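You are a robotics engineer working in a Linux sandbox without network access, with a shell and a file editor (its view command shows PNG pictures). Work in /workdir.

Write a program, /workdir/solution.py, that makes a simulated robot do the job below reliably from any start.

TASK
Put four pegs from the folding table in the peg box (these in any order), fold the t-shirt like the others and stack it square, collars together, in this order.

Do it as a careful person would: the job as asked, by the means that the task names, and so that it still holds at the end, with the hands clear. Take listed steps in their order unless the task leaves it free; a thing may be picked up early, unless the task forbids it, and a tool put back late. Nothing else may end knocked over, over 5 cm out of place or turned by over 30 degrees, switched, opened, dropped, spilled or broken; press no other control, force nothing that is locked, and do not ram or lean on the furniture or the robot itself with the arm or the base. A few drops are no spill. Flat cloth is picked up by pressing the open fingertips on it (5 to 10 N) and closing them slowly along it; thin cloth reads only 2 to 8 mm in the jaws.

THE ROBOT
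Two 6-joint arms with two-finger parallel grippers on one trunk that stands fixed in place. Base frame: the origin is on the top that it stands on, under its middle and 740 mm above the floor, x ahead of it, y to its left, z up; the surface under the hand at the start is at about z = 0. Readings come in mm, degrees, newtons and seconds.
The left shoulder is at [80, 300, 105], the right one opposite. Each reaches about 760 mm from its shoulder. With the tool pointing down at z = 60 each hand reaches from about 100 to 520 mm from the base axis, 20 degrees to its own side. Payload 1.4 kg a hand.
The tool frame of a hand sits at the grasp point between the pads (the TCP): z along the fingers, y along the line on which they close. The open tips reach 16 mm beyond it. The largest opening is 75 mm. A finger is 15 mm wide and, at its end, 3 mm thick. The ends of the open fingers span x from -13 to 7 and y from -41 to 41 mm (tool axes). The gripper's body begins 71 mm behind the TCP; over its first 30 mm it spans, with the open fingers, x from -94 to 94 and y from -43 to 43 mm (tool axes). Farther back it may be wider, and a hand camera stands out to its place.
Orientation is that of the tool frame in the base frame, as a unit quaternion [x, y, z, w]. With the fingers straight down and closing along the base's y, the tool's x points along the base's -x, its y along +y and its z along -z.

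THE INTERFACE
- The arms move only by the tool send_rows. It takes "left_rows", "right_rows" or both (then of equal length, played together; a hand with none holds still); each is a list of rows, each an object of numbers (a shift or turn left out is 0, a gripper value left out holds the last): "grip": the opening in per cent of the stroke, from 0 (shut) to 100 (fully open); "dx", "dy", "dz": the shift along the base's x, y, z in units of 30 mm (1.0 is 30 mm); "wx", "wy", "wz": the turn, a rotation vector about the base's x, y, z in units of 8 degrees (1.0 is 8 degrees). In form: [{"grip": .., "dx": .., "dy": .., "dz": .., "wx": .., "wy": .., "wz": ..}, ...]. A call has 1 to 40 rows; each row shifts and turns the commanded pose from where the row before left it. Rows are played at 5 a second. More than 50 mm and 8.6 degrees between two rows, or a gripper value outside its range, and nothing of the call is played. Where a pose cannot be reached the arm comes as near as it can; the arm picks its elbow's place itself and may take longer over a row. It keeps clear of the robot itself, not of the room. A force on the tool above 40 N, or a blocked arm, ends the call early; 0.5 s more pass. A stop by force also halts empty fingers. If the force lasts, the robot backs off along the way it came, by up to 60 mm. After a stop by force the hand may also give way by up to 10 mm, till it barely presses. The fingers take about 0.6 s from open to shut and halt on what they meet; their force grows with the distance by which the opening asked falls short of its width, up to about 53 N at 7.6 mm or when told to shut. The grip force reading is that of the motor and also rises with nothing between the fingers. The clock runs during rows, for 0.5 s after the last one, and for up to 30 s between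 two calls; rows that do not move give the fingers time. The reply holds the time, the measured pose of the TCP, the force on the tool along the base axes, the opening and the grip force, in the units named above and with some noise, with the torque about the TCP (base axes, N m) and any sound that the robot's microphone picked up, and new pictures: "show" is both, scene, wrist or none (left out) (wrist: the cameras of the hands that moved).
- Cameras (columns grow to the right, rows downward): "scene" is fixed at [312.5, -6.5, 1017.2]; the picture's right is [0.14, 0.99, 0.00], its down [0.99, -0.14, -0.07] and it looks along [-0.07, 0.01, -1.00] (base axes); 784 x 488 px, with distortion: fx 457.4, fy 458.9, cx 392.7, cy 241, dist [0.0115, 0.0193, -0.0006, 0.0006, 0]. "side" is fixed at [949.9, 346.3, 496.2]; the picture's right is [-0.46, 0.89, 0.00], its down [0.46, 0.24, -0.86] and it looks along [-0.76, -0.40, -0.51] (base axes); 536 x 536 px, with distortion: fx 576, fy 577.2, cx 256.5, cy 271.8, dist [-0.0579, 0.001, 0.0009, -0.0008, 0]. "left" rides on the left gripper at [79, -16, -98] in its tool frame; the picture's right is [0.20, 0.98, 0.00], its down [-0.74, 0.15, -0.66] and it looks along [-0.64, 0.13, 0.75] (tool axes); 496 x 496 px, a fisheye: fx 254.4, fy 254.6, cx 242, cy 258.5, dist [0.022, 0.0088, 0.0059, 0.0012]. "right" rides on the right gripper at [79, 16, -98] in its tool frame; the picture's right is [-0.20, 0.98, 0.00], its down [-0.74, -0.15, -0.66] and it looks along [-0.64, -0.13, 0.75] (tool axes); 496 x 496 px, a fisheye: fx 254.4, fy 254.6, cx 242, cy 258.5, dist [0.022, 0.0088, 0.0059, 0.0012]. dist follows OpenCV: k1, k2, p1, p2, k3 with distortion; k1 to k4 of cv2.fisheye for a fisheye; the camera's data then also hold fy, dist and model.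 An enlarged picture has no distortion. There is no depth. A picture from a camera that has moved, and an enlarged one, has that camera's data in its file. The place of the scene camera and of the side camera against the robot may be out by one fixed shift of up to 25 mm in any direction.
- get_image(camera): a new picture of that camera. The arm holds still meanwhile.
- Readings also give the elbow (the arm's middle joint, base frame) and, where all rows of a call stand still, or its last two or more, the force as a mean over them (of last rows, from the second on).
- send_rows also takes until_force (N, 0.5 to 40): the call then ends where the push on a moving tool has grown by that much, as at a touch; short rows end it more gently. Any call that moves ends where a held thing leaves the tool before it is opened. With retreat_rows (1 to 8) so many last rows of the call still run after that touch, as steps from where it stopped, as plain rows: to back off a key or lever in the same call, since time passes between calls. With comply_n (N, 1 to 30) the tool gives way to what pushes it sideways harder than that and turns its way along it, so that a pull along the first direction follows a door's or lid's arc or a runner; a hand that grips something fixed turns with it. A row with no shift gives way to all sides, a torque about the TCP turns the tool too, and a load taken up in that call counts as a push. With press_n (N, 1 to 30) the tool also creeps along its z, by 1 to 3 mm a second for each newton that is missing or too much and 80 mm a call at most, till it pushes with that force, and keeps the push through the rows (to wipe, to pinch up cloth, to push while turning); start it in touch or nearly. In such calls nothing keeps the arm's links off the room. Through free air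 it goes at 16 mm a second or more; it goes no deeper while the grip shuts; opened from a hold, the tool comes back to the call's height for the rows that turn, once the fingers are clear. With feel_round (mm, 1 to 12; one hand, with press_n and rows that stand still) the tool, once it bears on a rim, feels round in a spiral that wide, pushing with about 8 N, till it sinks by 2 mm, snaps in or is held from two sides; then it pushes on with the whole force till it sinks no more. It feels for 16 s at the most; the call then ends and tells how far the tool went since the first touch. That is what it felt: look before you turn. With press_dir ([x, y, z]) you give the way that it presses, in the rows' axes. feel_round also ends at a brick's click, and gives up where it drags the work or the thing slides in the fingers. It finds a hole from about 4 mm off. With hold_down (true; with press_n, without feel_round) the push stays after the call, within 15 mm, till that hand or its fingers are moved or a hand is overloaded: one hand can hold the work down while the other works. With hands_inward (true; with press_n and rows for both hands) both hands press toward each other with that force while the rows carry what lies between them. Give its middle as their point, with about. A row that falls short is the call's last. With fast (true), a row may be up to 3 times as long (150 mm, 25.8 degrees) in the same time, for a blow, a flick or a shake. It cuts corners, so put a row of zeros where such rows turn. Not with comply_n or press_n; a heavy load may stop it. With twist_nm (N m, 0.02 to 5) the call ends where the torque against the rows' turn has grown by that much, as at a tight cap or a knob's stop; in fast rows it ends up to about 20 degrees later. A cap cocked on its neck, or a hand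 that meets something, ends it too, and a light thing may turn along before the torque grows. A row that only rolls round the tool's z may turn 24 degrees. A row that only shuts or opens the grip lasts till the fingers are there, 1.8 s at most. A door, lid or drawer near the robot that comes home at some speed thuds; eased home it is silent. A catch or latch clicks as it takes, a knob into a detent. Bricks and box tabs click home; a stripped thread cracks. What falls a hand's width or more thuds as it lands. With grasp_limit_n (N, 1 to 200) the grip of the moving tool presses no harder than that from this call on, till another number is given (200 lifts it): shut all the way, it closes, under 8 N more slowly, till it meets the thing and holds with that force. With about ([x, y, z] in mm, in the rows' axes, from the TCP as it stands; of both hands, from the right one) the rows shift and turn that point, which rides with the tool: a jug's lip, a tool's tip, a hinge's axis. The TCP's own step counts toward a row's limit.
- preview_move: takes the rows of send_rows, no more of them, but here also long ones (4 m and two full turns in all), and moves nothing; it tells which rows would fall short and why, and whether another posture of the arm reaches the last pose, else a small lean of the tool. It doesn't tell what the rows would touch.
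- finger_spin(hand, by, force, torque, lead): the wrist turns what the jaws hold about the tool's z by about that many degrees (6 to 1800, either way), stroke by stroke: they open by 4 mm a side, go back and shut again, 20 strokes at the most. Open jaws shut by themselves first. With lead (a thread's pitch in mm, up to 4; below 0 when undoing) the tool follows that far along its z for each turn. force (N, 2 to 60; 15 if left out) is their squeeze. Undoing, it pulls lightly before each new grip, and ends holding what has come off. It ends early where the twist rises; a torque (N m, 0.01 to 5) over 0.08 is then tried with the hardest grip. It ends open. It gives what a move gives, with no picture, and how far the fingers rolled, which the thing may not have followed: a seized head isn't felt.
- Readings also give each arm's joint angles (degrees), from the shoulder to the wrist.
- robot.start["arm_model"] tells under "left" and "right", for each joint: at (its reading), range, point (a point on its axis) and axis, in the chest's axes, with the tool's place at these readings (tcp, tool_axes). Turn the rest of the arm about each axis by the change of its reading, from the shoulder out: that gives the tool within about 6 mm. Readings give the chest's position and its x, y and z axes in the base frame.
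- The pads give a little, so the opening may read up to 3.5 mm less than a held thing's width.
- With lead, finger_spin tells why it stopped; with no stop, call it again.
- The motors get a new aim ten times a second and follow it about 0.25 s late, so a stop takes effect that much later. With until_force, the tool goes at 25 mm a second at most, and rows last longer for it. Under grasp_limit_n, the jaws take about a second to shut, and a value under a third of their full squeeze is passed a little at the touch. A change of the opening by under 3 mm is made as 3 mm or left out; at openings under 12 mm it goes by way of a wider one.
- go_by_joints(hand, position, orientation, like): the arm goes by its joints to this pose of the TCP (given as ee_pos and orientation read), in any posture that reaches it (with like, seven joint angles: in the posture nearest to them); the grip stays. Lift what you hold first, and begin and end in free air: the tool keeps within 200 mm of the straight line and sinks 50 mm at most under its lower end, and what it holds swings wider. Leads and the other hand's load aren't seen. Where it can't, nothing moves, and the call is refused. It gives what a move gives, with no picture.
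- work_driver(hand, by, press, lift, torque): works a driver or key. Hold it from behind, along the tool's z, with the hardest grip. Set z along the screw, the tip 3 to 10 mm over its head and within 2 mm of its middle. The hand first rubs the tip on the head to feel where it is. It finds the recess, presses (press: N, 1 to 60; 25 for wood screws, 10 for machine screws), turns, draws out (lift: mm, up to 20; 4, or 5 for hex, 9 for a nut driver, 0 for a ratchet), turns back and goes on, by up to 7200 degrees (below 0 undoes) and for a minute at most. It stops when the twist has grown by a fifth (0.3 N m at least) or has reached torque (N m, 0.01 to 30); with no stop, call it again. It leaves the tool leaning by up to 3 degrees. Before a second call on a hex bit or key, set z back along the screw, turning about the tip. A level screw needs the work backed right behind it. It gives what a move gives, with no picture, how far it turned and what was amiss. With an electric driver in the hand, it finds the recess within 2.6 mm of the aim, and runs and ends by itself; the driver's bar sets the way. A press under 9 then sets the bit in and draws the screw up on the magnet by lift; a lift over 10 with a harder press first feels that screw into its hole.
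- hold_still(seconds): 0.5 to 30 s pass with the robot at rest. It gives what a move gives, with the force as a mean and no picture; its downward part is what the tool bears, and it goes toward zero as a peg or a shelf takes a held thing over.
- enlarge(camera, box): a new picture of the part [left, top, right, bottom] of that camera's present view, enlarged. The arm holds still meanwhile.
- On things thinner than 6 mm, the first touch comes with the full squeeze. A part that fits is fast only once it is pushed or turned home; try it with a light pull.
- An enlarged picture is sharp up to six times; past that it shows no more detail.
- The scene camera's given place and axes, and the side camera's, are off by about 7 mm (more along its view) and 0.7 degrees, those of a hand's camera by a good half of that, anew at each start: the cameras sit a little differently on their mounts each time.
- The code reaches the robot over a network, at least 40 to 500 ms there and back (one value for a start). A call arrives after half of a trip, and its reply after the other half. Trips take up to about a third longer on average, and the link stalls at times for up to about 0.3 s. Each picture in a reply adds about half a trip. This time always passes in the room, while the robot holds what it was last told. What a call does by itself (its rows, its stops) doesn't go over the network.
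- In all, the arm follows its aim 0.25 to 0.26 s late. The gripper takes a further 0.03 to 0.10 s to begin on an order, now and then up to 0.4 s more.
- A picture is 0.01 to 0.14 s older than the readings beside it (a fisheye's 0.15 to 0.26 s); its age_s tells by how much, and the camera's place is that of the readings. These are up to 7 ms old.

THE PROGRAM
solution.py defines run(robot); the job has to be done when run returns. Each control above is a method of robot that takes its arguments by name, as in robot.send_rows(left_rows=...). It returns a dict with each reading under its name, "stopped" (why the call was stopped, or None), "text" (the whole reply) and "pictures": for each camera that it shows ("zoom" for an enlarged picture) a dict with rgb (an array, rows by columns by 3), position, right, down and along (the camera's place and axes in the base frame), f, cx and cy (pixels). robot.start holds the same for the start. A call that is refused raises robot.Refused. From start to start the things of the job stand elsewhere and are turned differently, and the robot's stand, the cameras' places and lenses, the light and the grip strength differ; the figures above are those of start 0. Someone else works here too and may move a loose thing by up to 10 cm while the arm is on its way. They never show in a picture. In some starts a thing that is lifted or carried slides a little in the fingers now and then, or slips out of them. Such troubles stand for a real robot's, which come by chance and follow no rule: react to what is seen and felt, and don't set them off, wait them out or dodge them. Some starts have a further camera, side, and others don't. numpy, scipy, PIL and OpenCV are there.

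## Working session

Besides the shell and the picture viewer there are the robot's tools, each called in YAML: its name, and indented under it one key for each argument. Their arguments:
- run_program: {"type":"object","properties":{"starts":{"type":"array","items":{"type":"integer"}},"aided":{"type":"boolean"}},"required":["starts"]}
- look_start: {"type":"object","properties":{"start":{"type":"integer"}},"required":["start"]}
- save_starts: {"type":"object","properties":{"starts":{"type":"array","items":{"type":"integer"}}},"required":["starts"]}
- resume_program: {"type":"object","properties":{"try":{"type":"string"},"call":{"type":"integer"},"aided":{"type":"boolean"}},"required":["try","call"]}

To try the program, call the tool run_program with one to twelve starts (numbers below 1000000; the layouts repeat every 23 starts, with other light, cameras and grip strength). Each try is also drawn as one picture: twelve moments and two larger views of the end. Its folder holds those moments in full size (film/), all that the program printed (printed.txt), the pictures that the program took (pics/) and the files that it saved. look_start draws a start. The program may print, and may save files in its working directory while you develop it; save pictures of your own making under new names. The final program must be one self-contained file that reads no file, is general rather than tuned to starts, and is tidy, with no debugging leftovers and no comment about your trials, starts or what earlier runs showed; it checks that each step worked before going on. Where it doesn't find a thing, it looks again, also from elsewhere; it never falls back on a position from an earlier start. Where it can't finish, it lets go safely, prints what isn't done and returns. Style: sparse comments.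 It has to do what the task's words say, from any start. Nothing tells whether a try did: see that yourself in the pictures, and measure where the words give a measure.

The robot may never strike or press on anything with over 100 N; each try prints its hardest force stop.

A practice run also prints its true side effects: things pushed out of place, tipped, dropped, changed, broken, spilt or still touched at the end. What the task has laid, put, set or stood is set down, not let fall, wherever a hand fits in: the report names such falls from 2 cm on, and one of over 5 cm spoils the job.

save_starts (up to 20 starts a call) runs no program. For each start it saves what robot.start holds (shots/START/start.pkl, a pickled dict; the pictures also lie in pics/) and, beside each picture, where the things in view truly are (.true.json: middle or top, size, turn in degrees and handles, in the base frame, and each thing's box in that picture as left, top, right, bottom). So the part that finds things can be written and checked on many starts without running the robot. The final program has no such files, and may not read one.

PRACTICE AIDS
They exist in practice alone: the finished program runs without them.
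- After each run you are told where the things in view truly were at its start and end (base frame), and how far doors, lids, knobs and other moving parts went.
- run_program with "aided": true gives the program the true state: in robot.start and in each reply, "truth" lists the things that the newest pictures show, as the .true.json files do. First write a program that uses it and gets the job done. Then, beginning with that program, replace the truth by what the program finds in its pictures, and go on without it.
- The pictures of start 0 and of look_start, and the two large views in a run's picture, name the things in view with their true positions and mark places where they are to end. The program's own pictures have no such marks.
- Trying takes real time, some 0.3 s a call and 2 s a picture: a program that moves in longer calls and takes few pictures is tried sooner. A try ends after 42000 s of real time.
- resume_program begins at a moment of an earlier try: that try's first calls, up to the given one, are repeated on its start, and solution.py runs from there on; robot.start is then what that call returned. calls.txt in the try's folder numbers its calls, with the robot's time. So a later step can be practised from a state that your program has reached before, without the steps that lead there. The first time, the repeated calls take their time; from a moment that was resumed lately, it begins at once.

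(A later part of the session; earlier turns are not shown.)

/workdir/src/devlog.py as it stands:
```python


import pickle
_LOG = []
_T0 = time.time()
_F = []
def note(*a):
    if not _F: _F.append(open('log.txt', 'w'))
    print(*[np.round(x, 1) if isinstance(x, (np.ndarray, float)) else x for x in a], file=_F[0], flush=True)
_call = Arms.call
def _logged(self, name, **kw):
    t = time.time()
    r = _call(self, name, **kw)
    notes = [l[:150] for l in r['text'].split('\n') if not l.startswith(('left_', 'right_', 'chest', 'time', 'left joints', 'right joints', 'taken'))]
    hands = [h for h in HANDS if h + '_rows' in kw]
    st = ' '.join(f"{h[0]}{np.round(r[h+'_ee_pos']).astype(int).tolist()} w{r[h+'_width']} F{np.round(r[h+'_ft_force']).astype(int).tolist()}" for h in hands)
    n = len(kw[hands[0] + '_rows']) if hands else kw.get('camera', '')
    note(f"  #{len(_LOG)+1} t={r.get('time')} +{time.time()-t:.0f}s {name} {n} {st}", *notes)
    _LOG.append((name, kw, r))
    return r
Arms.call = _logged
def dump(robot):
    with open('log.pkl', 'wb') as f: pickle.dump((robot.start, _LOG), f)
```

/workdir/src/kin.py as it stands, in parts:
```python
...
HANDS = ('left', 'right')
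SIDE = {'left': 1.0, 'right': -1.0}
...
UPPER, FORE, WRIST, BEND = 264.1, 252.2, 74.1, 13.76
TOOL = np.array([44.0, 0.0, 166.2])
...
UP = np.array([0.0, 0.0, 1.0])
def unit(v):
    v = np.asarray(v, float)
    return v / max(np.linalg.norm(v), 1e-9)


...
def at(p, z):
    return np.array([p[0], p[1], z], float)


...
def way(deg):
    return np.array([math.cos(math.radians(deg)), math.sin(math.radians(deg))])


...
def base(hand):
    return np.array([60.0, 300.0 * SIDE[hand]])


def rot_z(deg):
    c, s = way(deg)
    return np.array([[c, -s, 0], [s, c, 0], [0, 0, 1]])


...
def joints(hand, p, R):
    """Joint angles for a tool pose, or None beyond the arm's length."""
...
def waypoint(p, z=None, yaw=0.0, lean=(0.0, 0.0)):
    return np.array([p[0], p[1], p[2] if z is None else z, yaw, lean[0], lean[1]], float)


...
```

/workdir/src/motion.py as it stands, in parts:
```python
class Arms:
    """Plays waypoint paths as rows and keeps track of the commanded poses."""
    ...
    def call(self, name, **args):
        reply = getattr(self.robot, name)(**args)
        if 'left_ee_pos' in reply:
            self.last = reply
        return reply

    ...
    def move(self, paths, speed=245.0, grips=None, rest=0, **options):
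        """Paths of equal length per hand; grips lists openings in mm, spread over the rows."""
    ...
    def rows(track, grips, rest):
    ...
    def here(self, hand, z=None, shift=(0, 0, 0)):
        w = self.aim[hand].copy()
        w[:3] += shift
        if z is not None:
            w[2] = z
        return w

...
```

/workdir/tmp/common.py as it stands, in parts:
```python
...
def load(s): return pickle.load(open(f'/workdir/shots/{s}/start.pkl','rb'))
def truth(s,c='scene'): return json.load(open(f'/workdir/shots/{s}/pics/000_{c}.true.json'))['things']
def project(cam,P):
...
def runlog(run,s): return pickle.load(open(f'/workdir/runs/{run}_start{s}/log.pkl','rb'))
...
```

View /workdir/tmp/a.png

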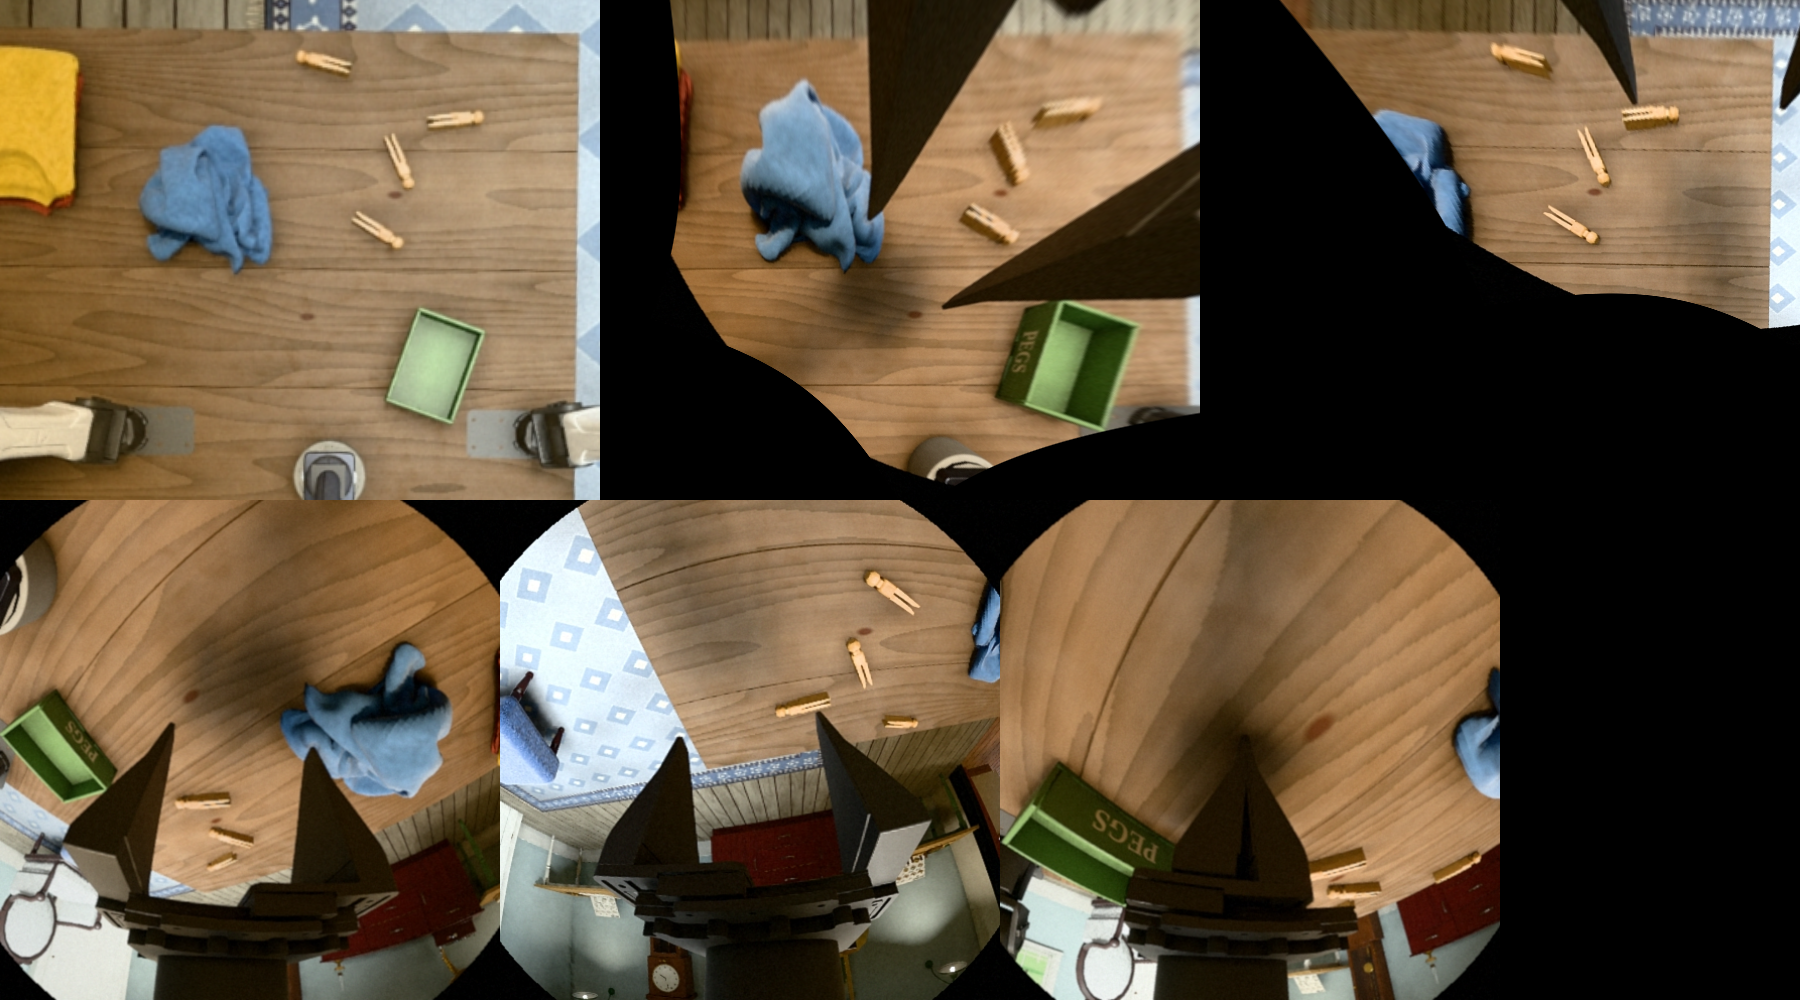

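```bash
cd /workdir
cat > tmp/cal2.py <<'E'
import sys; sys.path.insert(0,'tmp')
from common import *
exec(open('src/kin.py').read())
X1,Y1,RES=900.,660.,2.
GX,GY=np.meshgrid(np.arange(X1,-80,-RES),np.arange(Y1,-660,-RES),indexing='ij')
def axes(cam): return np.stack([cam['right'],cam['down'],cam['along']],1)
def rect(cam):
    uv=project(cam,np.stack([GX,GY,0*GX],-1)).astype(np.float32)
    return cv2.remap(cam['rgb'],uv[...,0],uv[...,1],cv2.INTER_LINEAR)
def toxy(rc): return np.array([X1,Y1])-np.asarray(rc)*RES
def grain(cam,reach=9.):
    im=rect(cam); f=cv2.GaussianBlur(im,(0,0),1).astype(np.float32)+3; r,g,b=f[...,0],f[...,1],f[...,2]
    ok=(r/g>1.1)&(r/g<2.0)&(g/b>1.03)&(g/b<2.3)&(r>45)&(np.hypot(GX-cam['position'][0],GY-cam['position'][1])<reach*cam['position'][2])
    L=np.log(im.astype(np.float32).sum(2)+20); F=cv2.GaussianBlur(L,(0,0),0.9)-cv2.GaussianBlur(L,(0,0),3)
    ok=cv2.erode(ok.astype(np.uint8),np.ones((7,7)))>0
    s=np.median(np.abs(F[ok]))*3 if ok.any() else 1
    return np.tanh(F/s)*ok,ok
def moved(cam,x):
    R=Rot.from_rotvec(x[3:],degrees=True).as_matrix()@axes(cam)
    return dict(cam,position=np.array(cam['position'])+x[:3],right=R[:,0],down=R[:,1],along=R[:,2])
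def slopes(F):
    G=np.dstack([cv2.Sobel(F,-1,1,0),cv2.Sobel(F,-1,0,1)]); G=cv2.GaussianBlur(G,(0,0),0.8); return (G/G.std((0,1))).astype(np.float32)
def coarse(cam,M,Mok):
    F,ok=grain(cam,1.0); both=ok&Mok
    if both.sum()<2500: return []
    c=np.argwhere(both).mean(0); n,S=75,36
    ref=cv2.getRectSubPix(M,(2*(n+S),)*2,(c[1],c[0])); ref=slopes(ref); out=[]
    for yaw in np.arange(-7.5,8,1.5):
        for k in np.arange(0.88,1.13,0.03):
            A=cv2.getRotationMatrix2D((c[1],c[0]),yaw,k); A[:,2]+=n-0.5-c[::-1]
            T=slopes(cv2.warpAffine(F,A,(2*n,2*n))); s=cv2.matchTemplate(ref,T,cv2.TM_CCORR)
            i,j=np.unravel_index(s.argmax(),s.shape); out.append((s[i,j]/T.size,yaw,k,i-S,j-S))
    out.sort(reverse=True); res=[]
    for sc,yaw,k,i,j in out[:1]:
        p=np.array(cam['position']); q=at(toxy(c),0); p2=at(toxy(c+[i,j]),0)+k*rot_z(yaw)@(p-q)
        res.append((np.r_[p2-p,0,0,yaw],sc,np.median([o[0] for o in out])))
    return res
def register(cam,M,Mok):
    c=coarse(cam,M,Mok)
    if not c: return None
    x,sc,med=c[0]; p0=np.array(cam['position']); R0=axes(cam)
    for it,(S,reach) in enumerate(((5,0.9),(4,1.3),(3,1.6))):
        cur=moved(cam,x); F,ok=grain(cur,reach); A=[];B=[];W=[]; n=16; tried=0
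        share=cv2.blur((ok&Mok).astype(np.float32),(2*n,2*n))
        for r in range(n+S,F.shape[0]-n-S,12):
            for c in range(n+S,F.shape[1]-n-S,12):
                if share[r,c]<0.7: continue
                tried+=1
                s=cv2.matchTemplate(M[r-n-S:r+n+S,c-n-S:c+n+S],F[r-n:r+n,c-n:c+n],cv2.TM_CCOEFF_NORMED)
                i,j=np.unravel_index(s.argmax(),s.shape)
                if s[i,j]<0.45 or not(0<i<2*S and 0<j<2*S): continue
                gi,gj=np.gradient(s[i-1:i+2,j-1:j+2]); h=(gi[1,2]-gi[1,0])/2
                H=-np.array([[s[i+1,j]+s[i-1,j]-2*s[i,j],h],[h,s[i,j+1]+s[i,j-1]-2*s[i,j]]],float)
                if np.linalg.det(H)<=1e-6: continue
                d=np.linalg.solve(H,[gi[1,1],gj[1,1]])
                if np.abs(d).max()>1.5: continue
                A.append((r,c));B.append((r+i-S+d[0],c+j-S+d[1]));W.append(np.linalg.cholesky(H/np.trace(H)).T)
        if len(A)<8: return None
        A=toxy(A);B=toxy(B);W=np.array(W)
        v=(np.c_[A,np.zeros(len(A))]-cur['position'])@axes(cur)
        def res(x):
            R=Rot.from_rotvec(x[3:],degrees=True).as_matrix()@R0; p=p0+x[:3]; d=v@R.T
            return np.r_[np.einsum('nij,nj->ni',W,(p[:2]-d[:,:2]*p[2]/d[:,2:]-B)).ravel(),x[:3]/60,x[3:]/8]
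        x=optimize.least_squares(res,x,loss='cauchy',f_scale=(2,1,.5)[it]).x
    e=np.abs(res(x)[:-6]).reshape(-1,2).max(1); return x,len(A),tried,(e<0.8).sum()/tried,sc,med,v,B,W
if __name__=='__main__':
  out={}
  for s in map(int,sys.argv[1:]):
    start,log=runlog('004',s)
    sc=[r for n,t,c,r in log if t=='park' and r.get('pictures')][0]['pictures']['scene']
    M,Mok=grain(sc); line=[]; t0=time.time()
    for n,t,c,r in log:
        for h in HANDS:
            if t in('cal','hover') and h in (r.get('pictures') or {}):
                cam=r['pictures'][h]; o=register(cam,M,Mok); p=np.array(r[h+'_ee_pos'])
                if o is None: line.append(f'{h[0]}{t[0]} fail'); continue
                x,k,tried,good,q,med,v,B,W=o; R=Rot.from_quat(r[h+'_orientation']).as_matrix()
                out.setdefault(s,dict(scene={k:v for k,v in sc.items() if k!='rgb'},views=[]))['views'].append(dict(h=h,tag=t,p=p,R=R,x=x,good=good,tried=tried,v=v,B=B,W=W,cam={k:v for k,v in cam.items() if k!='rgb'}))
                line.append(f'{h[0]}{t[0]} {good:.2f}/{tried} q{q/med:.1f}')
    print(s,round(time.time()-t0),' | '.join(line))
  pickle.dump(out,open('tmp/cal2.pkl','wb'))
E
python3 tmp/cal2.py 0 2 4 6 9 11 13 20
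```

```text
0 8 lc 0.73/222 q2.1 | lc 0.74/214 q2.2 | lc 0.82/170 q3.5 | lc 0.54/52 q1.7 | lc 0.77/130 q2.9 | lc fail | lh 0.87/90 q2.6 | rc 0.87/177 q4.2 | rc 0.94/248 q4.0 | rc 0.92/191 q2.9 | rc fail | rc fail | rc fail | rh 0.84/90 q3.5
2 9 lc 0.85/130 q3.1 | lc 0.86/195 q4.8 | lc 0.83/154 q3.9 | lc 0.74/73 q2.0 | lc 0.22/157 q2.3 | lc fail | lh 0.95/79 q3.4 | lh 0.94/72 q3.5 | rc 0.41/229 q2.7 | rc 0.89/266 q4.0 | rc 0.82/247 q2.7 | rc 0.92/65 q2.6 | rc 0.88/64 q2.4 | rc fail | rh 0.94/78 q3.3 | rh 0.96/70 q3.4
4 6 lc 0.60/84 q1.8 | lc 0.89/152 q4.1 | lc 0.77/110 q2.4 | lc 1.00/53 q2.7 | lc 0.91/90 q3.4 | lc fail | lh fail | lh 0.97/38 q2.9 | rc 0.51/156 q2.8 | rc 0.85/199 q3.3 | rc 0.85/143 q4.1 | rc fail | rc 0.79/73 q1.8 | rc fail
6 8 lc 0.36/186 q2.3 | lc 0.66/219 q4.4 | lc 0.67/186 q2.0 | lc 0.77/87 q3.7 | lc 0.86/121 q3.5 | lc fail | lh 0.99/72 q3.1 | lh 0.89/55 q3.0 | rc 0.67/221 q3.3 | rc 0.90/182 q5.2 | rc 0.88/178 q4.0 | rc 0.94/78 q3.2 | rc 0.76/116 q2.0 | rc fail | rh 0.86/56 q3.0 | rh 0.98/62 q3.8
9 6 lc fail | lc 0.81/129 q4.0 | lc 0.79/58 q3.3 | lc 0.67/45 q1.9 | lc 0.72/149 q2.7 | lc fail | lh 0.82/87 q3.8 | rc 0.75/168 q3.3 | rc 0.13/195 q3.2 | rc 0.83/195 q4.0 | rc fail | rc fail | rc fail | rh 0.80/82 q2.8 | rh 0.91/77 q3.8
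11 7 lc 0.85/188 q2.8 | lc 0.86/242 q3.4 | lc 0.85/207 q2.4 | lc 0.98/43 q2.8 | lc fail | lc fail | lh 0.71/79 q1.9 | lh 0.79/100 q2.6 | rc 0.55/156 q2.4 | rc 0.78/212 q2.0 | rc 0.94/157 q3.1 | rc fail | rc 0.89/182 q2.4 | rc fail | rh 0.81/75 q2.9
13 7 lc 0.75/85 q2.9 | lc 0.93/158 q4.6 | lc 0.78/107 q3.2 | lc fail | lc 0.86/113 q2.9 | lc fail | lh 0.95/109 q3.3 | lh 0.92/92 q2.9 | rc 0.85/189 q2.7 | rc 0.83/191 q2.5 | rc 0.73/205 q3.2 | rc 0.40/75 q2.3 | rc 0.95/77 q4.0 | rc fail | rh 1.00/53 q3.3 | rh fail
20 6 lc 0.67/122 q3.9 | lc 0.76/178 q3.5 | lc 0.54/116 q3.1 | lc fail | lc 0.71/84 q2.3 | lc fail | lh fail | rc 0.81/114 q3.8 | rc 0.91/186 q3.0 | rc 0.84/111 q2.4 | rc fail | rc 0.78/67 q1.9 | rc fail | rh fail
```

```bash
cd /workdir && cat > tmp/cal3.py <<'E'
import sys; sys.path.insert(0,'tmp')
from cal2 import *
def screws(hand,p,R):
    q=joints(hand,p,R); s=SIDE[hand]; o=at(way(-s*q[0]),0); n=np.cross(UP,o)
    d=lambda a: o*math.sin(math.radians(a))+UP*math.cos(math.radians(a))
    P1=at(base(hand),105); P2=P1+20*o; P3=P2+UPPER*d(q[1]); P4=P3+FORE*d(q[1]+q[2]-BEND); P5=p-R@TOOL
    return [(P1,UP),(P2,n),(P3,n),(P4,n),(P5,unit(np.cross(n,R[:,2]))),(P5,R[:,2])],o,P5
def shift(hand,p,R,th):
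    S,o,P5=screws(hand,p,R); m=P5+R[:,2]*60; d=th[:6].copy()
    for j in (1,2,3): d[j]+=th[5+j]*((m-S[j][0])@o-(300,150,60)[j-1])/300
    Q=np.eye(3); t=np.zeros(3)
    for (P,a),e in zip(S,d):
        E=Rot.from_rotvec(a*e,degrees=True).as_matrix(); t=t+Q@(P-E@P); Q=Q@E
    return Q,t
def predict(v,th):
    Q,t=shift(v['h'],v['p'],v['R'],th); R=Q@v['R']; cam=v['cam']
    return Q@np.array(cam['position'])+t+R@th[9:12], R@Rot.from_rotvec(th[12:15],degrees=True).as_matrix()@v['R'].T@axes(cam)
def hit(p,d): return p[:2]-d[:,:2]*p[2]/d[:,2:]
def fit(sc,views,sag=1.):
    ps=np.array(sc['position'])
    pri=np.r_[[15]*3,[.6]*3,np.tile(np.r_[[1.5]*6,[sag]*3,[2.5]*3,[.3]*3],2)]
    def errs(x,vs):
        Rs=Rot.from_rotvec(x[3:6],degrees=True).as_matrix(); out=[]
        for v in vs:
            th=x[6:21] if v['h']=='left' else x[21:]
            p,R=predict(v,th); B=hit(ps+x[:3],(np.c_[v['B'],np.zeros(len(v['B']))]-ps)@Rs.T)
            out.append(np.einsum('nij,nj->ni',v['W'],hit(p,v['v']@R.T)-B).ravel())
        return out
    def res(x): return np.r_[np.concatenate([np.arcsinh(e/2)*2*3/np.sqrt(len(e)) for e in errs(x,views)]),x/pri]
    x=optimize.least_squares(res,np.zeros(36),x_scale=pri).x
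    return x,errs
def tcp_err(sc,x,v):
    ps=np.array(sc['position']); Rs=Rot.from_rotvec(x[3:6],degrees=True).as_matrix(); th=x[6:21] if v['h']=='left' else x[21:]
    B=hit(ps+x[:3],(np.c_[v['B'],np.zeros(len(v['B']))]-ps)@Rs.T); p,R=predict(v,th)
    def res(y): return np.einsum('nij,nj->ni',v['W'],hit(p+y[:3],v['v']@(Rot.from_rotvec(y[3:],degrees=True).as_matrix()@R).T)-B).ravel()
    y=optimize.least_squares(res,np.zeros(6),loss='cauchy').x
    Q,t=shift(v['h'],v['p'],v['R'],th); tcp=Q@v['p']+t
    return y[:3]+np.cross(np.radians(y[3:]),tcp-p),y[3:],tcp-v['p']
if __name__=='__main__':
  D=pickle.load(open('tmp/cal2.pkl','rb'))
  for s,d in D.items():
    vs=[v for v in d['views'] if v['good']>0.6]; x,errs=fit(d['scene'],vs)
    print('start',s,'scene',x[:6].round(1),'L',x[6:15].round(1),'R',x[21:30].round(1))
    x2,_=fit(d['scene'],[v for v in vs if v['tag']=='cal'])
    for v in vs:
        e,r,o=tcp_err(d['scene'],x,v); e2,_,_=tcp_err(d['scene'],x2,v)
        if s in (2,6,13) or v['tag']=='hover': print('  ',v['h'][0],v['tag'][0],v['p'].round().astype(int),'off',o.round(),'res',e.round(1),r.round(1),'pred',e2.round(1) if v['tag']=='hover' else '')
E
python3 tmp/cal3.py
```

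```text
start 0 scene [  0.   10.9 -13.8   0.1   1.   -0.1] L [-0.2 -0.3  1.2  0.5  1.6 -0.8  0.8 -0.   0.2] R [ 0.1 -0.6  1.   2.7  0.8  2.9  0.6 -0.3 -0.3]
   l h [ 200 -100   47] off [-9.  4. -4.] res [-0.1 -2.6 -1.7] [ 0.5 -0.6  0. ] pred [ 2.3 -3.3 -1.7]
   r h [ 199 -120   47] off [-10. -12.   2.] res [-0.3 -0.3 -0. ] [-0.4 -0.1 -0.1] pred [-0.6 -1.5 -0.2]
start 2 scene [ 21.   -5.  -11.4   0.    1.    0.7] L [-0.1 -0.2  0.7  0.2 -0.4  0.1  1.  -0.8 -0.2] R [ 0.2 -0.1 -0.4  0.2  0.3 -0.9  0.2  0.4  0.8]
   l c [347 250 190] off [-2.  1. -0.] res [-1.1 -1.2  1.3] [-0.1  0.1  0.3] pred 
   l c [231 100 148] off [-1.  2. -0.] res [0.2 0.3 0.1] [0.1 0.  0.2] pred 
   l c [418 121 151] off [-2.  1. -2.] res [-0.3 -1.2  1.1] [ 0.3  0.  -0.3] pred 
   l c [559  61 173] off [-1.  0. -6.] res [0.4 3.6 1.5] [-0.3  0.4 -0.2] pred 
   l h [199   0  48] off [-1.  3. -1.] res [-0.2  1.  -0.8] [ 0.7 -0.3  0.1] pred [-0.6  1.  -2.1]
   l h [200 120  46] off [-2.  3. -0.] res [ 0.4 -2.2 -0.6] [ 0.3 -0.  -0.1] pred [-0.3 -2.9 -1.8]
   r c [232 -99 152] off [ 1. -0.  2.] res [0.1 1.4 1. ] [-0.2  0.1 -0.2] pred 
   r c [ 420 -123  152] off [-1.  0.  1.] res [-0.6 -0.1  1.9] [0.3 0.1 0.3] pred 
   r c [560 -61 173] off [-1.  0.  0.] res [ 0.5 -1.1  3. ] [-0.2  0.7 -0.1] pred 
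   r c [331 119 172] off [-1.  0.  1.] res [-0.2  2.1  0.1] [-0.9  0.  -0. ] pred 
   r h [199   2  49] off [1. 1. 1.] res [-0.4  1.2 -0.7] [-0.5 -0.3  0.2] pred [-1.5  1.1 -2.2]
   r h [201 101  48] off [-1.  0.  1.] res [ 0.2  0.5 -0.4] [-0.   0.2 -0. ] pred [-3.2  1.4 -2.2]
start 4 scene [ 7.4 -9.1  1.9 -0.4  1.   0.4] L [ 0.5 -1.1 -0.   0.4 -0.6 -0.3  0.7  0.6  0.3] R [ 0.2 -1.   0.7 -0.8 -0.   3.4  0.7  0.5  0.1]
   l h [251 202  46] off [0. 4. 3.] res [-0.4  1.   0.7] [-0.8  0.8  0.2] pred [-0.7  3.   0.3]
start 6 scene [  9.3   5.7 -14.9  -0.9   0.3   0.2] L [-0.6 -0.  -0.3 -0.3 -1.7 -0.1  0.8 -0.2 -0.6] R [-0.1  0.2 -0.6 -0.2  0.1 -1.9  0.4 -0.5 -0.3]
   l c [229  98 150] off [ 3. -0.  1.] res [-0.7 -0.6  1.2] [ 0.4 -0.1  0.2] pred 
   l c [417 122 152] off [ 3.  0. -1.] res [-1.  -1.6  2.5] [-0.2  0.2 -0.2] pred 
   l c [557  62 172] off [ 2. -2. -1.] res [ 0.1 -0.3  2. ] [ 0.1  0.2 -0.1] pred 
   l c [ 328 -119  169] off [ 1. -2.  1.] res [ 0.1 -1.1  0.1] [ 1.   0.1 -0.1] pred 
   l h [ 201 -102   50] off [ 1. -2. -1.] res [-0.2 -1.2 -0.8] [ 0.8 -0.2  0. ] pred [-1.1 -2.  -2.9]
   l h [562  -2  48] off [ 1. -2. -4.] res [-0.6 -0.2  0.8] [0.1 0.1 0. ] pred [-3.2  0.  -2.2]
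   r c [ 352 -250  188] off [ 4. -2.  3.] res [-0.8  0.5  2. ] [0.4 0.1 0.1] pred 
   r c [230 -99 147] off [4. 1. 2.] res [-0.   1.6  1. ] [-0.2 -0.  -0. ] pred 
   r c [ 418 -121  151] off [ 3. -1.  1.] res [-1.2  0.3  1.2] [ 0.1 -0.   0.2] pred 
   r c [559 -61 173] off [ 4. -1.  1.] res [ 0.3 -2.   1. ] [-0.1  0.1  0.1] pred 
   r c [329 120 168] off [4. 2. 3.] res [-0.1  0.5 -0.1] [-0.5  0.1  0.1] pred 
   r h [202  98  44] off [4. 2. 0.] res [-0.4  1.4 -1.3] [-0.7 -0.1 -0. ] pred [-1.5  2.8 -2.5]
   r h [558   1  53] off [ 2. -1. -0.] res [-0.8 -1.6  1.9] [0.1 0.  0.2] pred [-0.6 -1.6  2. ]
start 9 scene [ 18.7  -1.7 -11.7  -0.5   0.5   0.2] L [-0.3 -0.3  0.2 -0.5  0.7 -0.9  0.8  0.  -0. ] R [-0.5 -0.3  0.3  1.3  0.8  2.7  0.7 -0.1 -0.2]
   l h [ 200 -100   51] off [-4. -3. -2.] res [-0.8 -0.9 -1.2] [ 0.4 -0.9  0.1] pred [ 0.3 -2.  -1.8]
   r h [ 402 -232   49] off [-6. -5.  1.] res [-0.4 -0.4  0.1] [ 0.  -0.2  0. ] pred [-1.1 -1.7  0.3]
   r h [ 203 -121   44] off [-1. -6.  0.] res [-0.3 -2.   0.2] [-0.4 -0.3 -0.2] pred [-1.3 -4.   0.4]
start 11 scene [ 4.8  7.4 -0.2  0.5  0.6 -0.7] L [-0.2 -0.6 -0.6 -2.8  0.1  0.2  0.7 -0.4  0.7] R [ 0.1 -0.1 -0.5 -1.4  2.4  0.1  0.7 -0.1 -0.1]
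   l h [477 232  48] off [15. -4.  3.] res [-0.9  0.5  0.1] [-0.4 -0.8 -0.1] pred [-0.1  1.2  0.9]
   l h [250 200  47] off [16. -6.  6.] res [-2.9  0.1 -0. ] [ 0.4 -0.2  0.4] pred [-4.6  1.9 -0.1]
   r h [ 253 -202   45] off [11. -2.  2.] res [ 0.6 -0.4 -0.5] [ 0.2 -0.3  0.1] pred [-1.  -2.  -1.2]
start 13 scene [15.7 -9.3 -0.4  0.1  0.2  0.6] L [ 0.7 -0.8  1.7  2.4  0.2  0.6  1.5  0.1  0.8] R [ 0.7 -1.   0.2  1.4  0.  -3.   1.4  0.2  0.3]
   l c [350 249 192] off [-16.   5.  -4.] res [-0.1  0.6  1.7] [-0.3  0.4  0. ] pred 
   l c [230  99 151] off [-9. 14. -1.] res [-0.1  0.9  1.6] [0.  0.  0.3] pred 
   l c [418 122 151] off [-13.   9.  -5.] res [ 0.1 -1.   2.6] [-0.2  0.4 -0.3] pred 
   l c [ 328 -119  168] off [ -2.  16. -13.] res [0.5 3.5 0.6] [-0.   0.  -0.2] pred 
   l h [198   0  48] off [-4. 18. -1.] res [-0.4  0.5 -0.8] [ 0.5  0.1 -0.1] pred [-1.2  0.3 -2.3]
   l h [ 199 -100   50] off [-3. 17. -4.] res [ 0.7 -0.4 -0.6] [ 0.6 -0.  -0. ] pred [ 2.9  0.3 -1.9]
   r c [ 351 -251  193] off [-9.  0.  3.] res [-0.8 -1.5  1.8] [ 0.2  0.1 -0.2] pred 
   r c [ 230 -101  154] off [-6. -5.  4.] res [0.6 3.1 0.1] [-0.5  0.2 -0.3] pred 
   r c [ 420 -122  154] off [-10.  -0.   2.] res [-2.2 -0.6  2.3] [-0.  -0.3  0.4] pred 
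   r c [331 120 169] off [-6. -2. -1.] res [-0.1  1.  -0.2] [-0.7 -0.1  0.2] pred 
   r h [203   0  50] off [-4. -5.  4.] res [ 0.7  1.4 -2.1] [-0.7 -0.1 -0.1] pred [ 0.6  1.7 -2.9]
start 20 scene [-20.1  -0.7   4.3   0.1   0.6  -0.4] L [ 0.2 -0.3  0.3  1.6  0.2 -0.   0.9  0.  -0.2] R [ 0.7 -0.1  1.   1.   2.2  0.5  1.   0.1 -0.1]
```

```bash
cd /workdir && grep -h -o "\(left\|right\) hand.*\|stopped.*\|[Ss]topped.*" runs/005_start*/log.txt | sed 's/[0-9]\+/N/g' | sort | uniq -c | sort -rn | head; python3 - <<'E'
import sys; sys.path.insert(0,'tmp')
from common import *
seen=0
for s in (0,2,3,5,6,7,9,11,13,14,16,21):
    st,log=runlog('005',s)
    for i,(n,kw,r) in enumerate(log):
        L=[l for l in r['text'].split('\n') if not l.startswith(('left_','right_','chest','time','left joints','right joints','taken'))]
        if n=='send_rows' and L:
            h=[h for h in('left','right') if h+'_rows' in kw]
            print(s,i+1,[(k[0],np.round(r[k+'_ee_pos']).astype(int).tolist()) for k in h],r['stopped'],' '.join(L)[:260])
E
python3 - <<'E'
import sys; sys.path.insert(0,'/workdir/tmp')
from common import *
for s in range(23):
    P={}
    for c in ('scene','side','left','right'):
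        try:
            for t in truth(s,c):
                if t['name']=='peg': P[tuple(np.round(t['centre'][:2]).astype(int).tolist())]=round(t['yaw'])
        except Exception: pass
    print(s,[(*k,v) for k,v in P.items()])
E
```

```text
      9 right hand out of reach, approached as far as the arm can: row N (row N: the arm would meet the robot's body; short by N.N mm and N.N degrees)
      7 left hand out of reach, approached as far as the arm can: row N (row N: joint N at its end (N is at the shoulder); short by N.N mm and N.N degrees)
      4 stopped in row N (left hand): the force on the tool changed by as much as was asked; the commanded pose now lies on the row's line, as far along as th
      3 right hand out of reach, approached as far as the arm can: row N (row N: the arm would meet the other arm; short by N.N mm and N.N degrees)
      2 stopped in row N (right hand): the force on the tool passed its limit at N N (the readings are from after the stop); the commanded pose is now the me
      2 right hand out of reach, approached as far as the arm can: row N (row N: the arm would meet the robot's body; short by N.N mm and N.N degrees) stops so far: N, the hardest at N N
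      2 left hand out of reach, approached as far as the arm can: row N (row N: the arm is stretched; short by N.N mm and N.N degrees)
      1 stopped in row N (right hand): the held thing left the tool; the commanded pose is now the measured one
      1 stopped in row N (right hand): the force on the tool changed by as much as was asked; the commanded pose now lies on the row's line, as far along as t
      1 stopped in row N (left hand): the held thing left the tool; the commanded pose is now the measured one
0 67 [('l', [185, 182, 52]), ('r', [214, -305, 71])] None right hand out of reach, approached as far as the arm can: row 17 (row 17: the arm would meet the robot's body; short by 39.0 mm and 4.0 degrees)
3 48 [('r', [361, -284, 26])] stopped in row 5 (right hand): the held thing left the tool; the commanded pose is now the measured one stopped in row 5 (right hand): the held thing left the tool; the commanded pose is now the measured one
3 59 [('r', [362, 55, 137])] None right hand out of reach, approached as far as the arm can: row 8 (row 8: the arm would meet the other arm; short by 13.0 mm and 1.0 degrees)
3 60 [('r', [362, 55, 137])] None right hand out of reach, approached as far as the arm can: row 1 (row 1: the arm would meet the other arm; short by 23.0 mm and 3.0 degrees)
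3 61 [('r', [363, 55, 137])] None right hand out of reach, approached as far as the arm can: row 1 (row 1: the arm would meet the robot's body; short by 0.0 mm and 0.0 degrees)
3 62 [('r', [363, 55, 137])] None right hand out of reach, approached as far as the arm can: row 1 (row 1: the arm would meet the other arm; short by 47.0 mm and 0.0 degrees)
3 67 [('l', [599, 72, 37]), ('r', [600, -428, 44])] stopped in row 17 (left hand): the force on the tool passed its limit at 40 N (the readings are from after the stop); the commanded pose is now the measured one stops so far: 1, the hardest at 40 N stopped in row 17 (left hand): the force on the tool passed its limit at 40 N (the readings are from after the stop); the commanded pose is now the measured one
3 68 [('l', [602, 73, 44]), ('r', [602, -428, 44])] None stops so far: 1, the hardest at 40 N
3 69 [('l', [133, 628, 243]), ('r', [134, -622, 238])] None stops so far: 1, the hardest at 40 N
5 11 [('r', [139, -192, 25])] None right hand out of reach, approached as far as the arm can: row 5 (row 5: the arm would meet the robot's body; short by 5.0 mm and 0.0 degrees)
5 34 [('r', [88, -164, 41])] None right hand out of reach, approached as far as the arm can: row 17 (row 17: the arm would meet the robot's body; short by 25.0 mm and 0.0 degrees)
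5 55 [('l', [509, 140, 256]), ('r', [506, -260, 240])] None left hand out of reach, approached as far as the arm can: row 6 (row 6: joint 4 at its end (1 is at the shoulder); short by 10.0 mm and 2.0 degrees)
5 63 [('l', [376, 185, 441]), ('r', [370, -221, 432])] None left hand out of reach, approached as far as the arm can: row 9 (row 9: joint 4 at its end (1 is at the shoulder); short by 12.0 mm and 1.0 degrees)
5 64 [('l', [363, 196, 453]), ('r', [362, -233, 427])] stopped in row 3 (left hand): the force on the tool changed by as much as was asked; the commanded pose now lies on the row's line, as far along as the tool got stopped in row 3 (left hand): the force on the tool changed by as much as was asked; the commanded pose now lies on the row's line, as far along as the tool got
5 67 [('l', [197, 145, 51]), ('r', [207, -275, 60])] None right hand out of reach, approached as far as the arm can: row 17 (row 17: the arm would meet the robot's body; short by 24.0 mm and 2.0 degrees)
5 69 [('l', [179, 211, 170]), ('r', [191, -344, 182])] None left hand out of reach, approached as far as the arm can: row 3 (row 3: joint 4 at its end (1 is at the shoulder); short by 35.0 mm and 6.0 degrees)
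6 66 [('l', [341, 5, 487]), ('r', [350, -343, 497])] stopped in row 2 (left hand): the force on the tool changed by as much as was asked; the commanded pose now lies on the row's line, as far along as the tool got stopped in row 2 (left hand): the force on the tool changed by as much as was asked; the commanded pose now lies on the row's line, as far along as the tool got
6 70 [('l', [189, 0, 55]), ('r', [208, -348, 60])] None right hand out of reach, approached as far as the arm can: row 18 (row 18: the arm would meet the robot's body; short by 27.0 mm and 2.0 degrees)
6 72 [('l', [173, 169, 188]), ('r', [184, -429, 186])] None left hand out of reach, approached as far as the arm can: row 4 (row 4: joint 4 at its end (1 is at the shoulder); short by 24.0 mm and 3.0 degrees)
7 48 [('r', [355, -211, 20])] stopped in row 4 (right hand): the force on the tool passed its limit at 40 N (the readings are from after the stop); the commanded pose is now the measured one stops so far: 1, the hardest at 40 N stopped in row 4 (right hand): the force on the tool passed its limit at 40 N (the readings are from after the stop); the commanded pose is now the measured one
7 49 [('r', [355, -211, 19])] None stops so far: 1, the hardest at 40 N
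7 50 [('r', [355, -210, 85])] None stops so far: 1, the hardest at 40 N
7 51 [('l', [351, -14, 464]), ('r', [349, -106, 467])] None stops so far: 1, the hardest at 40 N
7 52 [('l', [351, -3, 463]), ('r', [351, -118, 467])] None stops so far: 1, the hardest at 40 N
7 53 [('l', [351, 12, 464]), ('r', [351, -132, 468])] None stops so far: 1, the hardest at 40 N
7 54 [('l', [351, 26, 464]), ('r', [352, -146, 468])] None stops so far: 1, the hardest at 40 N
7 55 [('l', [346, 31, 472]), ('r', [348, -148, 470])] None stops so far: 1, the hardest at 40 N
7 57 [('l', [516, 30, 128]), ('r', [519, -148, 131])] None stops so far: 1, the hardest at 40 N
7 59 [('r', [519, -147, 128])] None stops so far: 1, the hardest at 40 N
7 60 [('r', [521, -208, 256])] None stops so far: 1, the hardest at 40 N
7 61 [('r', [576, -115, 72])] None stops so far: 1, the hardest at 40 N
7 62 [('r', [576, -115, 23])] None stops so far: 1, the hardest at 40 N
7 63 [('r', [579, -114, 18])] None stops so far: 1, the hardest at 40 N
7 64 [('r', [575, -115, 83])] None stops so far: 1, the hardest at 40 N
7 65 [('l', [344, 106, 489]), ('r', [347, -219, 500])] None stops so far: 1, the hardest at 40 N
7 66 [('l', [338, 173, 499]), ('r', [334, -279, 506])] None stops so far: 1, the hardest at 40 N
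7 67 [('l', [336, 175, 502]), ('r', [338, -282, 503])] None stops so far: 1, the hardest at 40 N
7 68 [('l', [336, 175, 502]), ('r', [338, -282, 503])] None stops so far: 1, the hardest at 40 N
7 70 [('l', [626, 151, 26]), ('r', [627, -272, 25])] None stops so far: 1, the hardest at 40 N
7 71 [('l', [629, 162, 26]), ('r', [629, -281, 22])] None stops so far: 1, the hardest at 40 N
7 72 [('l', [130, 621, 230]), ('r', [131, -622, 228])] None stops so far: 1, the hardest at 40 N
9 61 [('r', [483, -310, 184])] None right hand out of reach, approached as far as the arm can: row 4 (row 4: joint 4 at its end (1 is at the shoulder); short by 52.0 mm and 13.0 degrees)
11 49 [('l', [317, -20, 28])] stopped in row 5 (left hand): the held thing left the tool; the commanded pose is now the measured one stopped in row 5 (left hand): the held thing left the tool; the commanded pose is now the measured one
11 68 [('l', [498, -276, 18])] None left hand out of reach, approached as far as the arm can: row 7 (row 7: the arm is stretched; short by 0.0 mm and 0.0 degrees)
11 73 [('l', [484, -280, 20])] None left hand out of reach, approached as far as the arm can: row 7 (row 7: the arm is stretched; short by 0.0 mm and 0.0 degrees)
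13 25 [('r', [152, -410, 60])] None right hand out of reach, approached as far as the arm can: row 4 (row 4: the arm would meet the robot's body; short by 17.0 mm and 0.0 degrees)
13 66 [('l', [334, -14, 486]), ('r', [356, -311, 492])] stopped in row 2 (left hand): the force on the tool changed by as much as was asked; the commanded pose now lies on the row's line, as far along as the tool got stopped in row 2 (left hand): the force on the tool changed by as much as was asked; the commanded pose now lies on the row's line, as far along as the tool got
13 70 [('l', [190, -29, 60]), ('r', [220, -330, 58])] None right hand out of reach, approached as far as the arm can: row 18 (row 18: the arm would meet the robot's body; short by 34.0 mm and 2.0 degrees)
13 72 [('l', [176, 109, 176]), ('r', [192, -414, 186])] None left hand out of reach, approached as far as the arm can: row 4 (row 4: joint 4 at its end (1 is at the shoulder); short by 46.0 mm and 6.0 degrees)
14 11 [('r', [554, -305, 28])] stopped in row 6 (right hand): the force on the tool passed its limit at 40 N (the readings are from after the stop); the commanded pose is now the measured one stops so far: 1, the hardest at 40 N stopped in row 6 (right hand): the force on the tool passed its limit at 40 N (the readings are from after the stop); the commanded pose is now the measured one
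14 12 [('r', [559, -306, 29])] None stops so far: 1, the hardest at 40 N
14 13 [('r', [532, -99, 80])] None stops so far: 1, the hardest at 40 N
14 14 [('r', [534, -100, 54])] None stops so far: 1, the hardest at 40 N
14 15 [('r', [531, -100, 32])] None stops so far: 1, the hardest at 40 N
14 16 [('r', [284, -429, 189])] None stops so far: 1, the hardest at 40 N
14 17 [('r', [367, -141, 153])] None stops so far: 1, the hardest at 40 N
14 18 [('r', [365, -140, 20])] None stops so far: 1, the hardest at 40 N
14 19 [('r', [365, -140, 19])] None stops so far: 1, the hardest at 40 N
14 20 [('r', [504, -110, 80])] None stops so far: 1, the hardest at 40 N
14 21 [('r', [505, -109, 41])] None stops so far: 1, the hardest at 40 N
14 22 [('r', [506, -109, 42])] None stops so far: 1, the hardest at 40 N
14 23 [('r', [280, -433, 186])] None stops so far: 1, the hardest at 40 N
14 24 [('l', [504, 262, 155])] None stops so far: 1, the hardest at 40 N
14 25 [('l', [504, 263, 26])] None stops so far: 1, the hardest at 40 N
14 26 [('l', [504, 263, 26])] None stops so far: 1, the hardest at 40 N
14 27 [('l', [528, -103, 81])] None stops so far: 1, the hardest at 40 N
14 28 [('l', [531, -106, 54])] None stops so far: 1, the hardest at 40 N
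14 29 [('l', [531, -104, 45])] None stops so far: 1, the hardest at 40 N
14 30 [('l', [290, 428, 192])] None stops so far: 1, the hardest at 40 N
14 31 [('r', [469, -125, 76])] None stops so far: 1, the hardest at 40 N
14 32 [('r', [470, -123, 42])] None stops so far: 1, the hardest at 40 N
14 33 [('r', [472, -122, 46])] None stops so far: 1, the hardest at 40 N
14 34 [('r', [81, -164, 43])] None right hand out of reach, approached as far as the arm can: row 14 (row 14: the arm would meet the robot's body; short by 6.0 mm and 0.0 degrees) stops so far: 1, the hardest at 40 N
14 35 [('r', [82, -158, 44])] None stops so far: 1, the hardest at 40 N
14 36 [('r', [174, -172, 147])] None stops so far: 1, the hardest at 40 N
14 37 [('l', [290, 428, 192]), ('r', [278, -439, 189])] None stops so far: 1, the hardest at 40 N
14 38 [('l', [359, 168, 77])] None stops so far: 1, the hardest at 40 N
14 39 [('l', [359, 168, 18])] None stops so far: 1, the hardest at 40 N
14 40 [('l', [360, 168, 16])] None stops so far: 1, the hardest at 40 N
14 41 [('l', [360, 168, 88])] None stops so far: 1, the hardest at 40 N
14 42 [('l', [340, -122, 635]), ('r', [292, -467, 326])] None stops so far: 1, the hardest at 40 N
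14 43 [('l', [333, -116, 643])] None stops so far: 1, the hardest at 40 N
14 44 [('l', [333, -116, 643]), ('r', [292, -467, 326])] None stops so far: 1, the hardest at 40 N
14 46 [('l', [338, 119, 18])] None stops so far: 1, the hardest at 40 N
14 47 [('r', [335, -190, 76])] None stops so far: 1, the hardest at 40 N
14 48 [('r', [336, -191, 19])] None stops so far: 1, the hardest at 40 N
14 49 [('r', [338, -192, 19])] None stops so far: 1, the hardest at 40 N
14 50 [('r', [339, -192, 82])] None stops so far: 1, the hardest at 40 N
14 51 [('l', [353, 20, 469]), ('r', [342, -144, 464])] None stops so far: 1, the hardest at 40 N
14 52 [('l', [354, 31, 467]), ('r', [343, -157, 463])] None stops so far: 1, the hardest at 40 N
14 53 [('l', [354, 46, 468]), ('r', [344, -171, 466])] None stops so far: 1, the hardest at 40 N
14 54 [('l', [353, 59, 468]), ('r', [344, -185, 467])] None stops so far: 1, the hardest at 40 N
14 55 [('l', [349, 51, 479]), ('r', [340, -190, 461])] None stops so far: 1, the hardest at 40 N
14 57 [('l', [222, 60, 135]), ('r', [217, -191, 130])] None stops so far: 1, the hardest at 40 N
14 59 [('r', [214, -191, 128])] None stops so far: 1, the hardest at 40 N
14 60 [('r', [214, -248, 257])] None stops so far: 1, the hardest at 40 N
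14 61 [('r', [240, -210, 74])] None stops so far: 1, the hardest at 40 N
14 62 [('r', [242, -210, 18])] None stops so far: 1, the hardest at 40 N
14 63 [('r', [251, -210, 19])] None stops so far: 1, the hardest at 40 N
14 64 [('r', [243, -209, 87])] None stops so far: 1, the hardest at 40 N
14 65 [('l', [352, 120, 496]), ('r', [340, -244, 500])] None stops so far: 1, the hardest at 40 N
14 66 [('l', [345, 123, 490]), ('r', [336, -244, 501])] stopped in row 2 (left hand): the force on the tool changed by as much as was asked; the commanded pose now lies on the row's line, as far along as the tool got stops so far: 1, the hardest at 40 N stopped in row 2 (left hand): the force on the tool changed by as much as was asked; the commanded pose now lies on the row's line, as far along as the tool got
14 67 [('l', [346, 128, 491]), ('r', [336, -248, 501])] None stops so far: 1, the hardest at 40 N
14 68 [('l', [346, 128, 491]), ('r', [336, -248, 501])] None stops so far: 1, the hardest at 40 N
14 70 [('l', [148, 122, 31]), ('r', [163, -256, 34])] None right hand out of reach, approached as far as the arm can: row 20 (row 20: the arm would meet the robot's body; short by 24.0 mm and 0.0 degrees) stops so far: 1, the hardest at 40 N
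14 71 [('l', [144, 134, 29]), ('r', [162, -260, 33])] None stops so far: 1, the hardest at 40 N
14 72 [('l', [145, 221, 176]), ('r', [156, -386, 194])] None left hand out of reach, approached as far as the arm can: row 4 (row 4: joint 4 at its end (1 is at the shoulder); short by 82.0 mm and 20.0 degrees) stops so far: 1, the hardest at 40 N
16 57 [('l', [304, 141, 186]), ('r', [294, -275, 186])] None left hand out of reach, approached as far as the arm can: row 9 (row 9: joint 4 at its end (1 is at the shoulder); short by 8.0 mm and 3.0 degrees)
16 65 [('l', [292, 198, 188]), ('r', [320, 35, 143])] None left hand out of reach, approached as far as the arm can: row 1 (row 1: joint 4 at its end (1 is at the shoulder); short by 13.0 mm and 2.0 degrees)
16 66 [('l', [293, 202, 189]), ('r', [320, 30, 138])] stopped in row 1 (right hand): the force on the tool changed by as much as was asked; the commanded pose now lies on the row's line, as far along as the tool got stopped in row 1 (right hand): the force on the tool changed by as much as was asked; the commanded pose now lies on the row's line, as far along as the tool got
21 34 [('r', [69, -160, 46])] None right hand out of reach, approached as far as the arm can: row 16 (row 16: the arm would meet the robot's body; short by 19.0 mm and 0.0 degrees)
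0 [(189, 29, 142), (554, -69, -40), (578, 158, -72), (144, -233, -85)]
1 [(186, -4, -70), (537, -288, -113), (237, -40, -87), (274, 111, 100)]
2 [(596, 15, -105), (453, -97, 24), (353, -66, 59), (515, -178, 97)]
3 [(48, -126, -125), (446, -174, 176), (359, -321, -109), (598, 89, -99)]
4 [(287, -275, 127), (490, -218, -20), (422, 99, -76), (391, -265, -149)]
5 [(302, -5, -169), (138, -190, 138), (201, 66, 107), (354, -173, -58)]
6 [(481, -453, -8), (535, -223, -99), (570, -400, -8), (287, -455, 75)]
7 [(214, -38, -163), (546, 54, -114), (175, -221, 77), (485, -95, -164)]
8 [(180, -117, -127), (229, 241, -106), (304, -251, -21), (537, -281, -81)]
9 [(525, 157, 69), (133, 139, 97), (319, -63, -124), (293, -223, 59)]
10 [(106, 19, 172), (524, -296, -22), (170, -230, 175), (276, -232, -116)]
11 [(513, -254, 125), (390, 167, -151), (142, 140, -156), (181, -95, -81)]
12 [(321, 15, -94), (214, 220, 75), (255, -169, 54), (287, -91, 13)]
13 [(561, 28, -163), (218, -246, 29), (251, -353, -21), (149, -409, 160)]
14 [(550, 110, -112), (521, -303, -6), (371, -141, -62), (501, 262, 74)]
15 [(349, -60, 10), (557, -88, 25), (574, -258, 125), (277, 1, 9)]
16 [(182, 4, -160), (261, -131, -151), (593, 81, 111), (432, -64, 28)]
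17 [(137, -199, 131), (298, 210, -38), (456, -99, 130), (564, -149, -153)]
18 [(258, -232, -55), (179, -170, -61), (447, 170, -54), (418, -62, -117)]
19 [(143, -108, 178), (314, -187, 67), (453, 156, -123), (116, -190, -109)]
20 [(172, -129, 119), (151, -249, 154), (436, -35, -152), (481, 128, -119)]
21 [(49, -122, 69), (605, -342, 108), (278, -205, 60), (299, -89, -47)]
22 [(191, -172, -173), (428, -258, 67), (146, -58, -62), (240, -12, 116)]
```

```bash
cd /workdir && cp solution.py src/solution_exp3.py && cat > src/exp4.py <<'E'

import itertools
IDS={312.5:0,305.8:1,92.1:2,434.4:3,260.2:4,280.7:5,669.4:6,313.1:7}
def run(robot):
    A=Arms(robot); k=IDS[round(float(robot.start['pictures']['scene']['position'][0]),1)]
    out=[]
    A.move({h:A.here(h,160) for h in HANDS},rest=1)
    if k<2:
        def T(tag,rows,**kw):
            A.call('send_rows',left_rows=[{'grip':47.}]); t=A.call('send_rows',left_rows=[{'dz':0.}])['time']
            r=A.call('send_rows',left_rows=rows,**kw); note('timing',tag,len(rows),r['time']-t,r['left_width'],r['left_grip_force'])
        T('nothing',[{'dz':0.}])
        T('one',[{'grip':0.}])
        T('one+2still',[{'grip':0.},{'dz':0.},{'dz':0.}])
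        for d in (0.1,0.3,0.6,1.1,2.1):
            T(f'step{d}',[{'grip':g,'dz':s*d/30} for g,s in zip((35.,23,12,0),(1,-1,1,-1))])
        T('stepstill',[{'grip':g} for g in (35.,23,12,0)])
        T('turn',[{'grip':g,'wz':s*0.6/8} for g,s in zip((35.,23,12,0),(1,-1,1,-1))])
        T('limit45',[{'grip':0.}],grasp_limit_n=45)
        T('limit45 move',[{'grip':0.,'dz':.05},{'dz':-.05}])
        T('limit25',[{'grip':0.}],grasp_limit_n=25)
        T('lifted',[{'grip':0.}],grasp_limit_n=200)
    grid=list(itertools.product(HANDS,(-50,0,30,60),(16,60,150,300),(-100,-70,-35,0,35,70,100),(-20,0,20)))
    for h,az,z,ry,lean in grid[k::8]:
        a=-SIDE[h]*az; u=way(a); track=[A.aim[h]]
        track.append(waypoint(base(h)+300*u,120,a-SIDE[h]*ry,0*u))
        for r in range(290,49,-10): track.append(waypoint(base(h)+r*u,z,a-SIDE[h]*ry,lean*u))
        try: t=robot.preview_move(**{h+'_rows':A.rows(track,None,0)})
        except robot.Refused as e: t={'text':'refused '+str(e)}
        out.append((h,az,z,ry,lean,{k_:v for k_,v in t.items()}))
    pickle.dump(out,open('prev.pkl','wb'))
E
cat src/kin.py src/motion.py src/devlog.py src/exp4.py > solution.py
```

```text
(no output)
```

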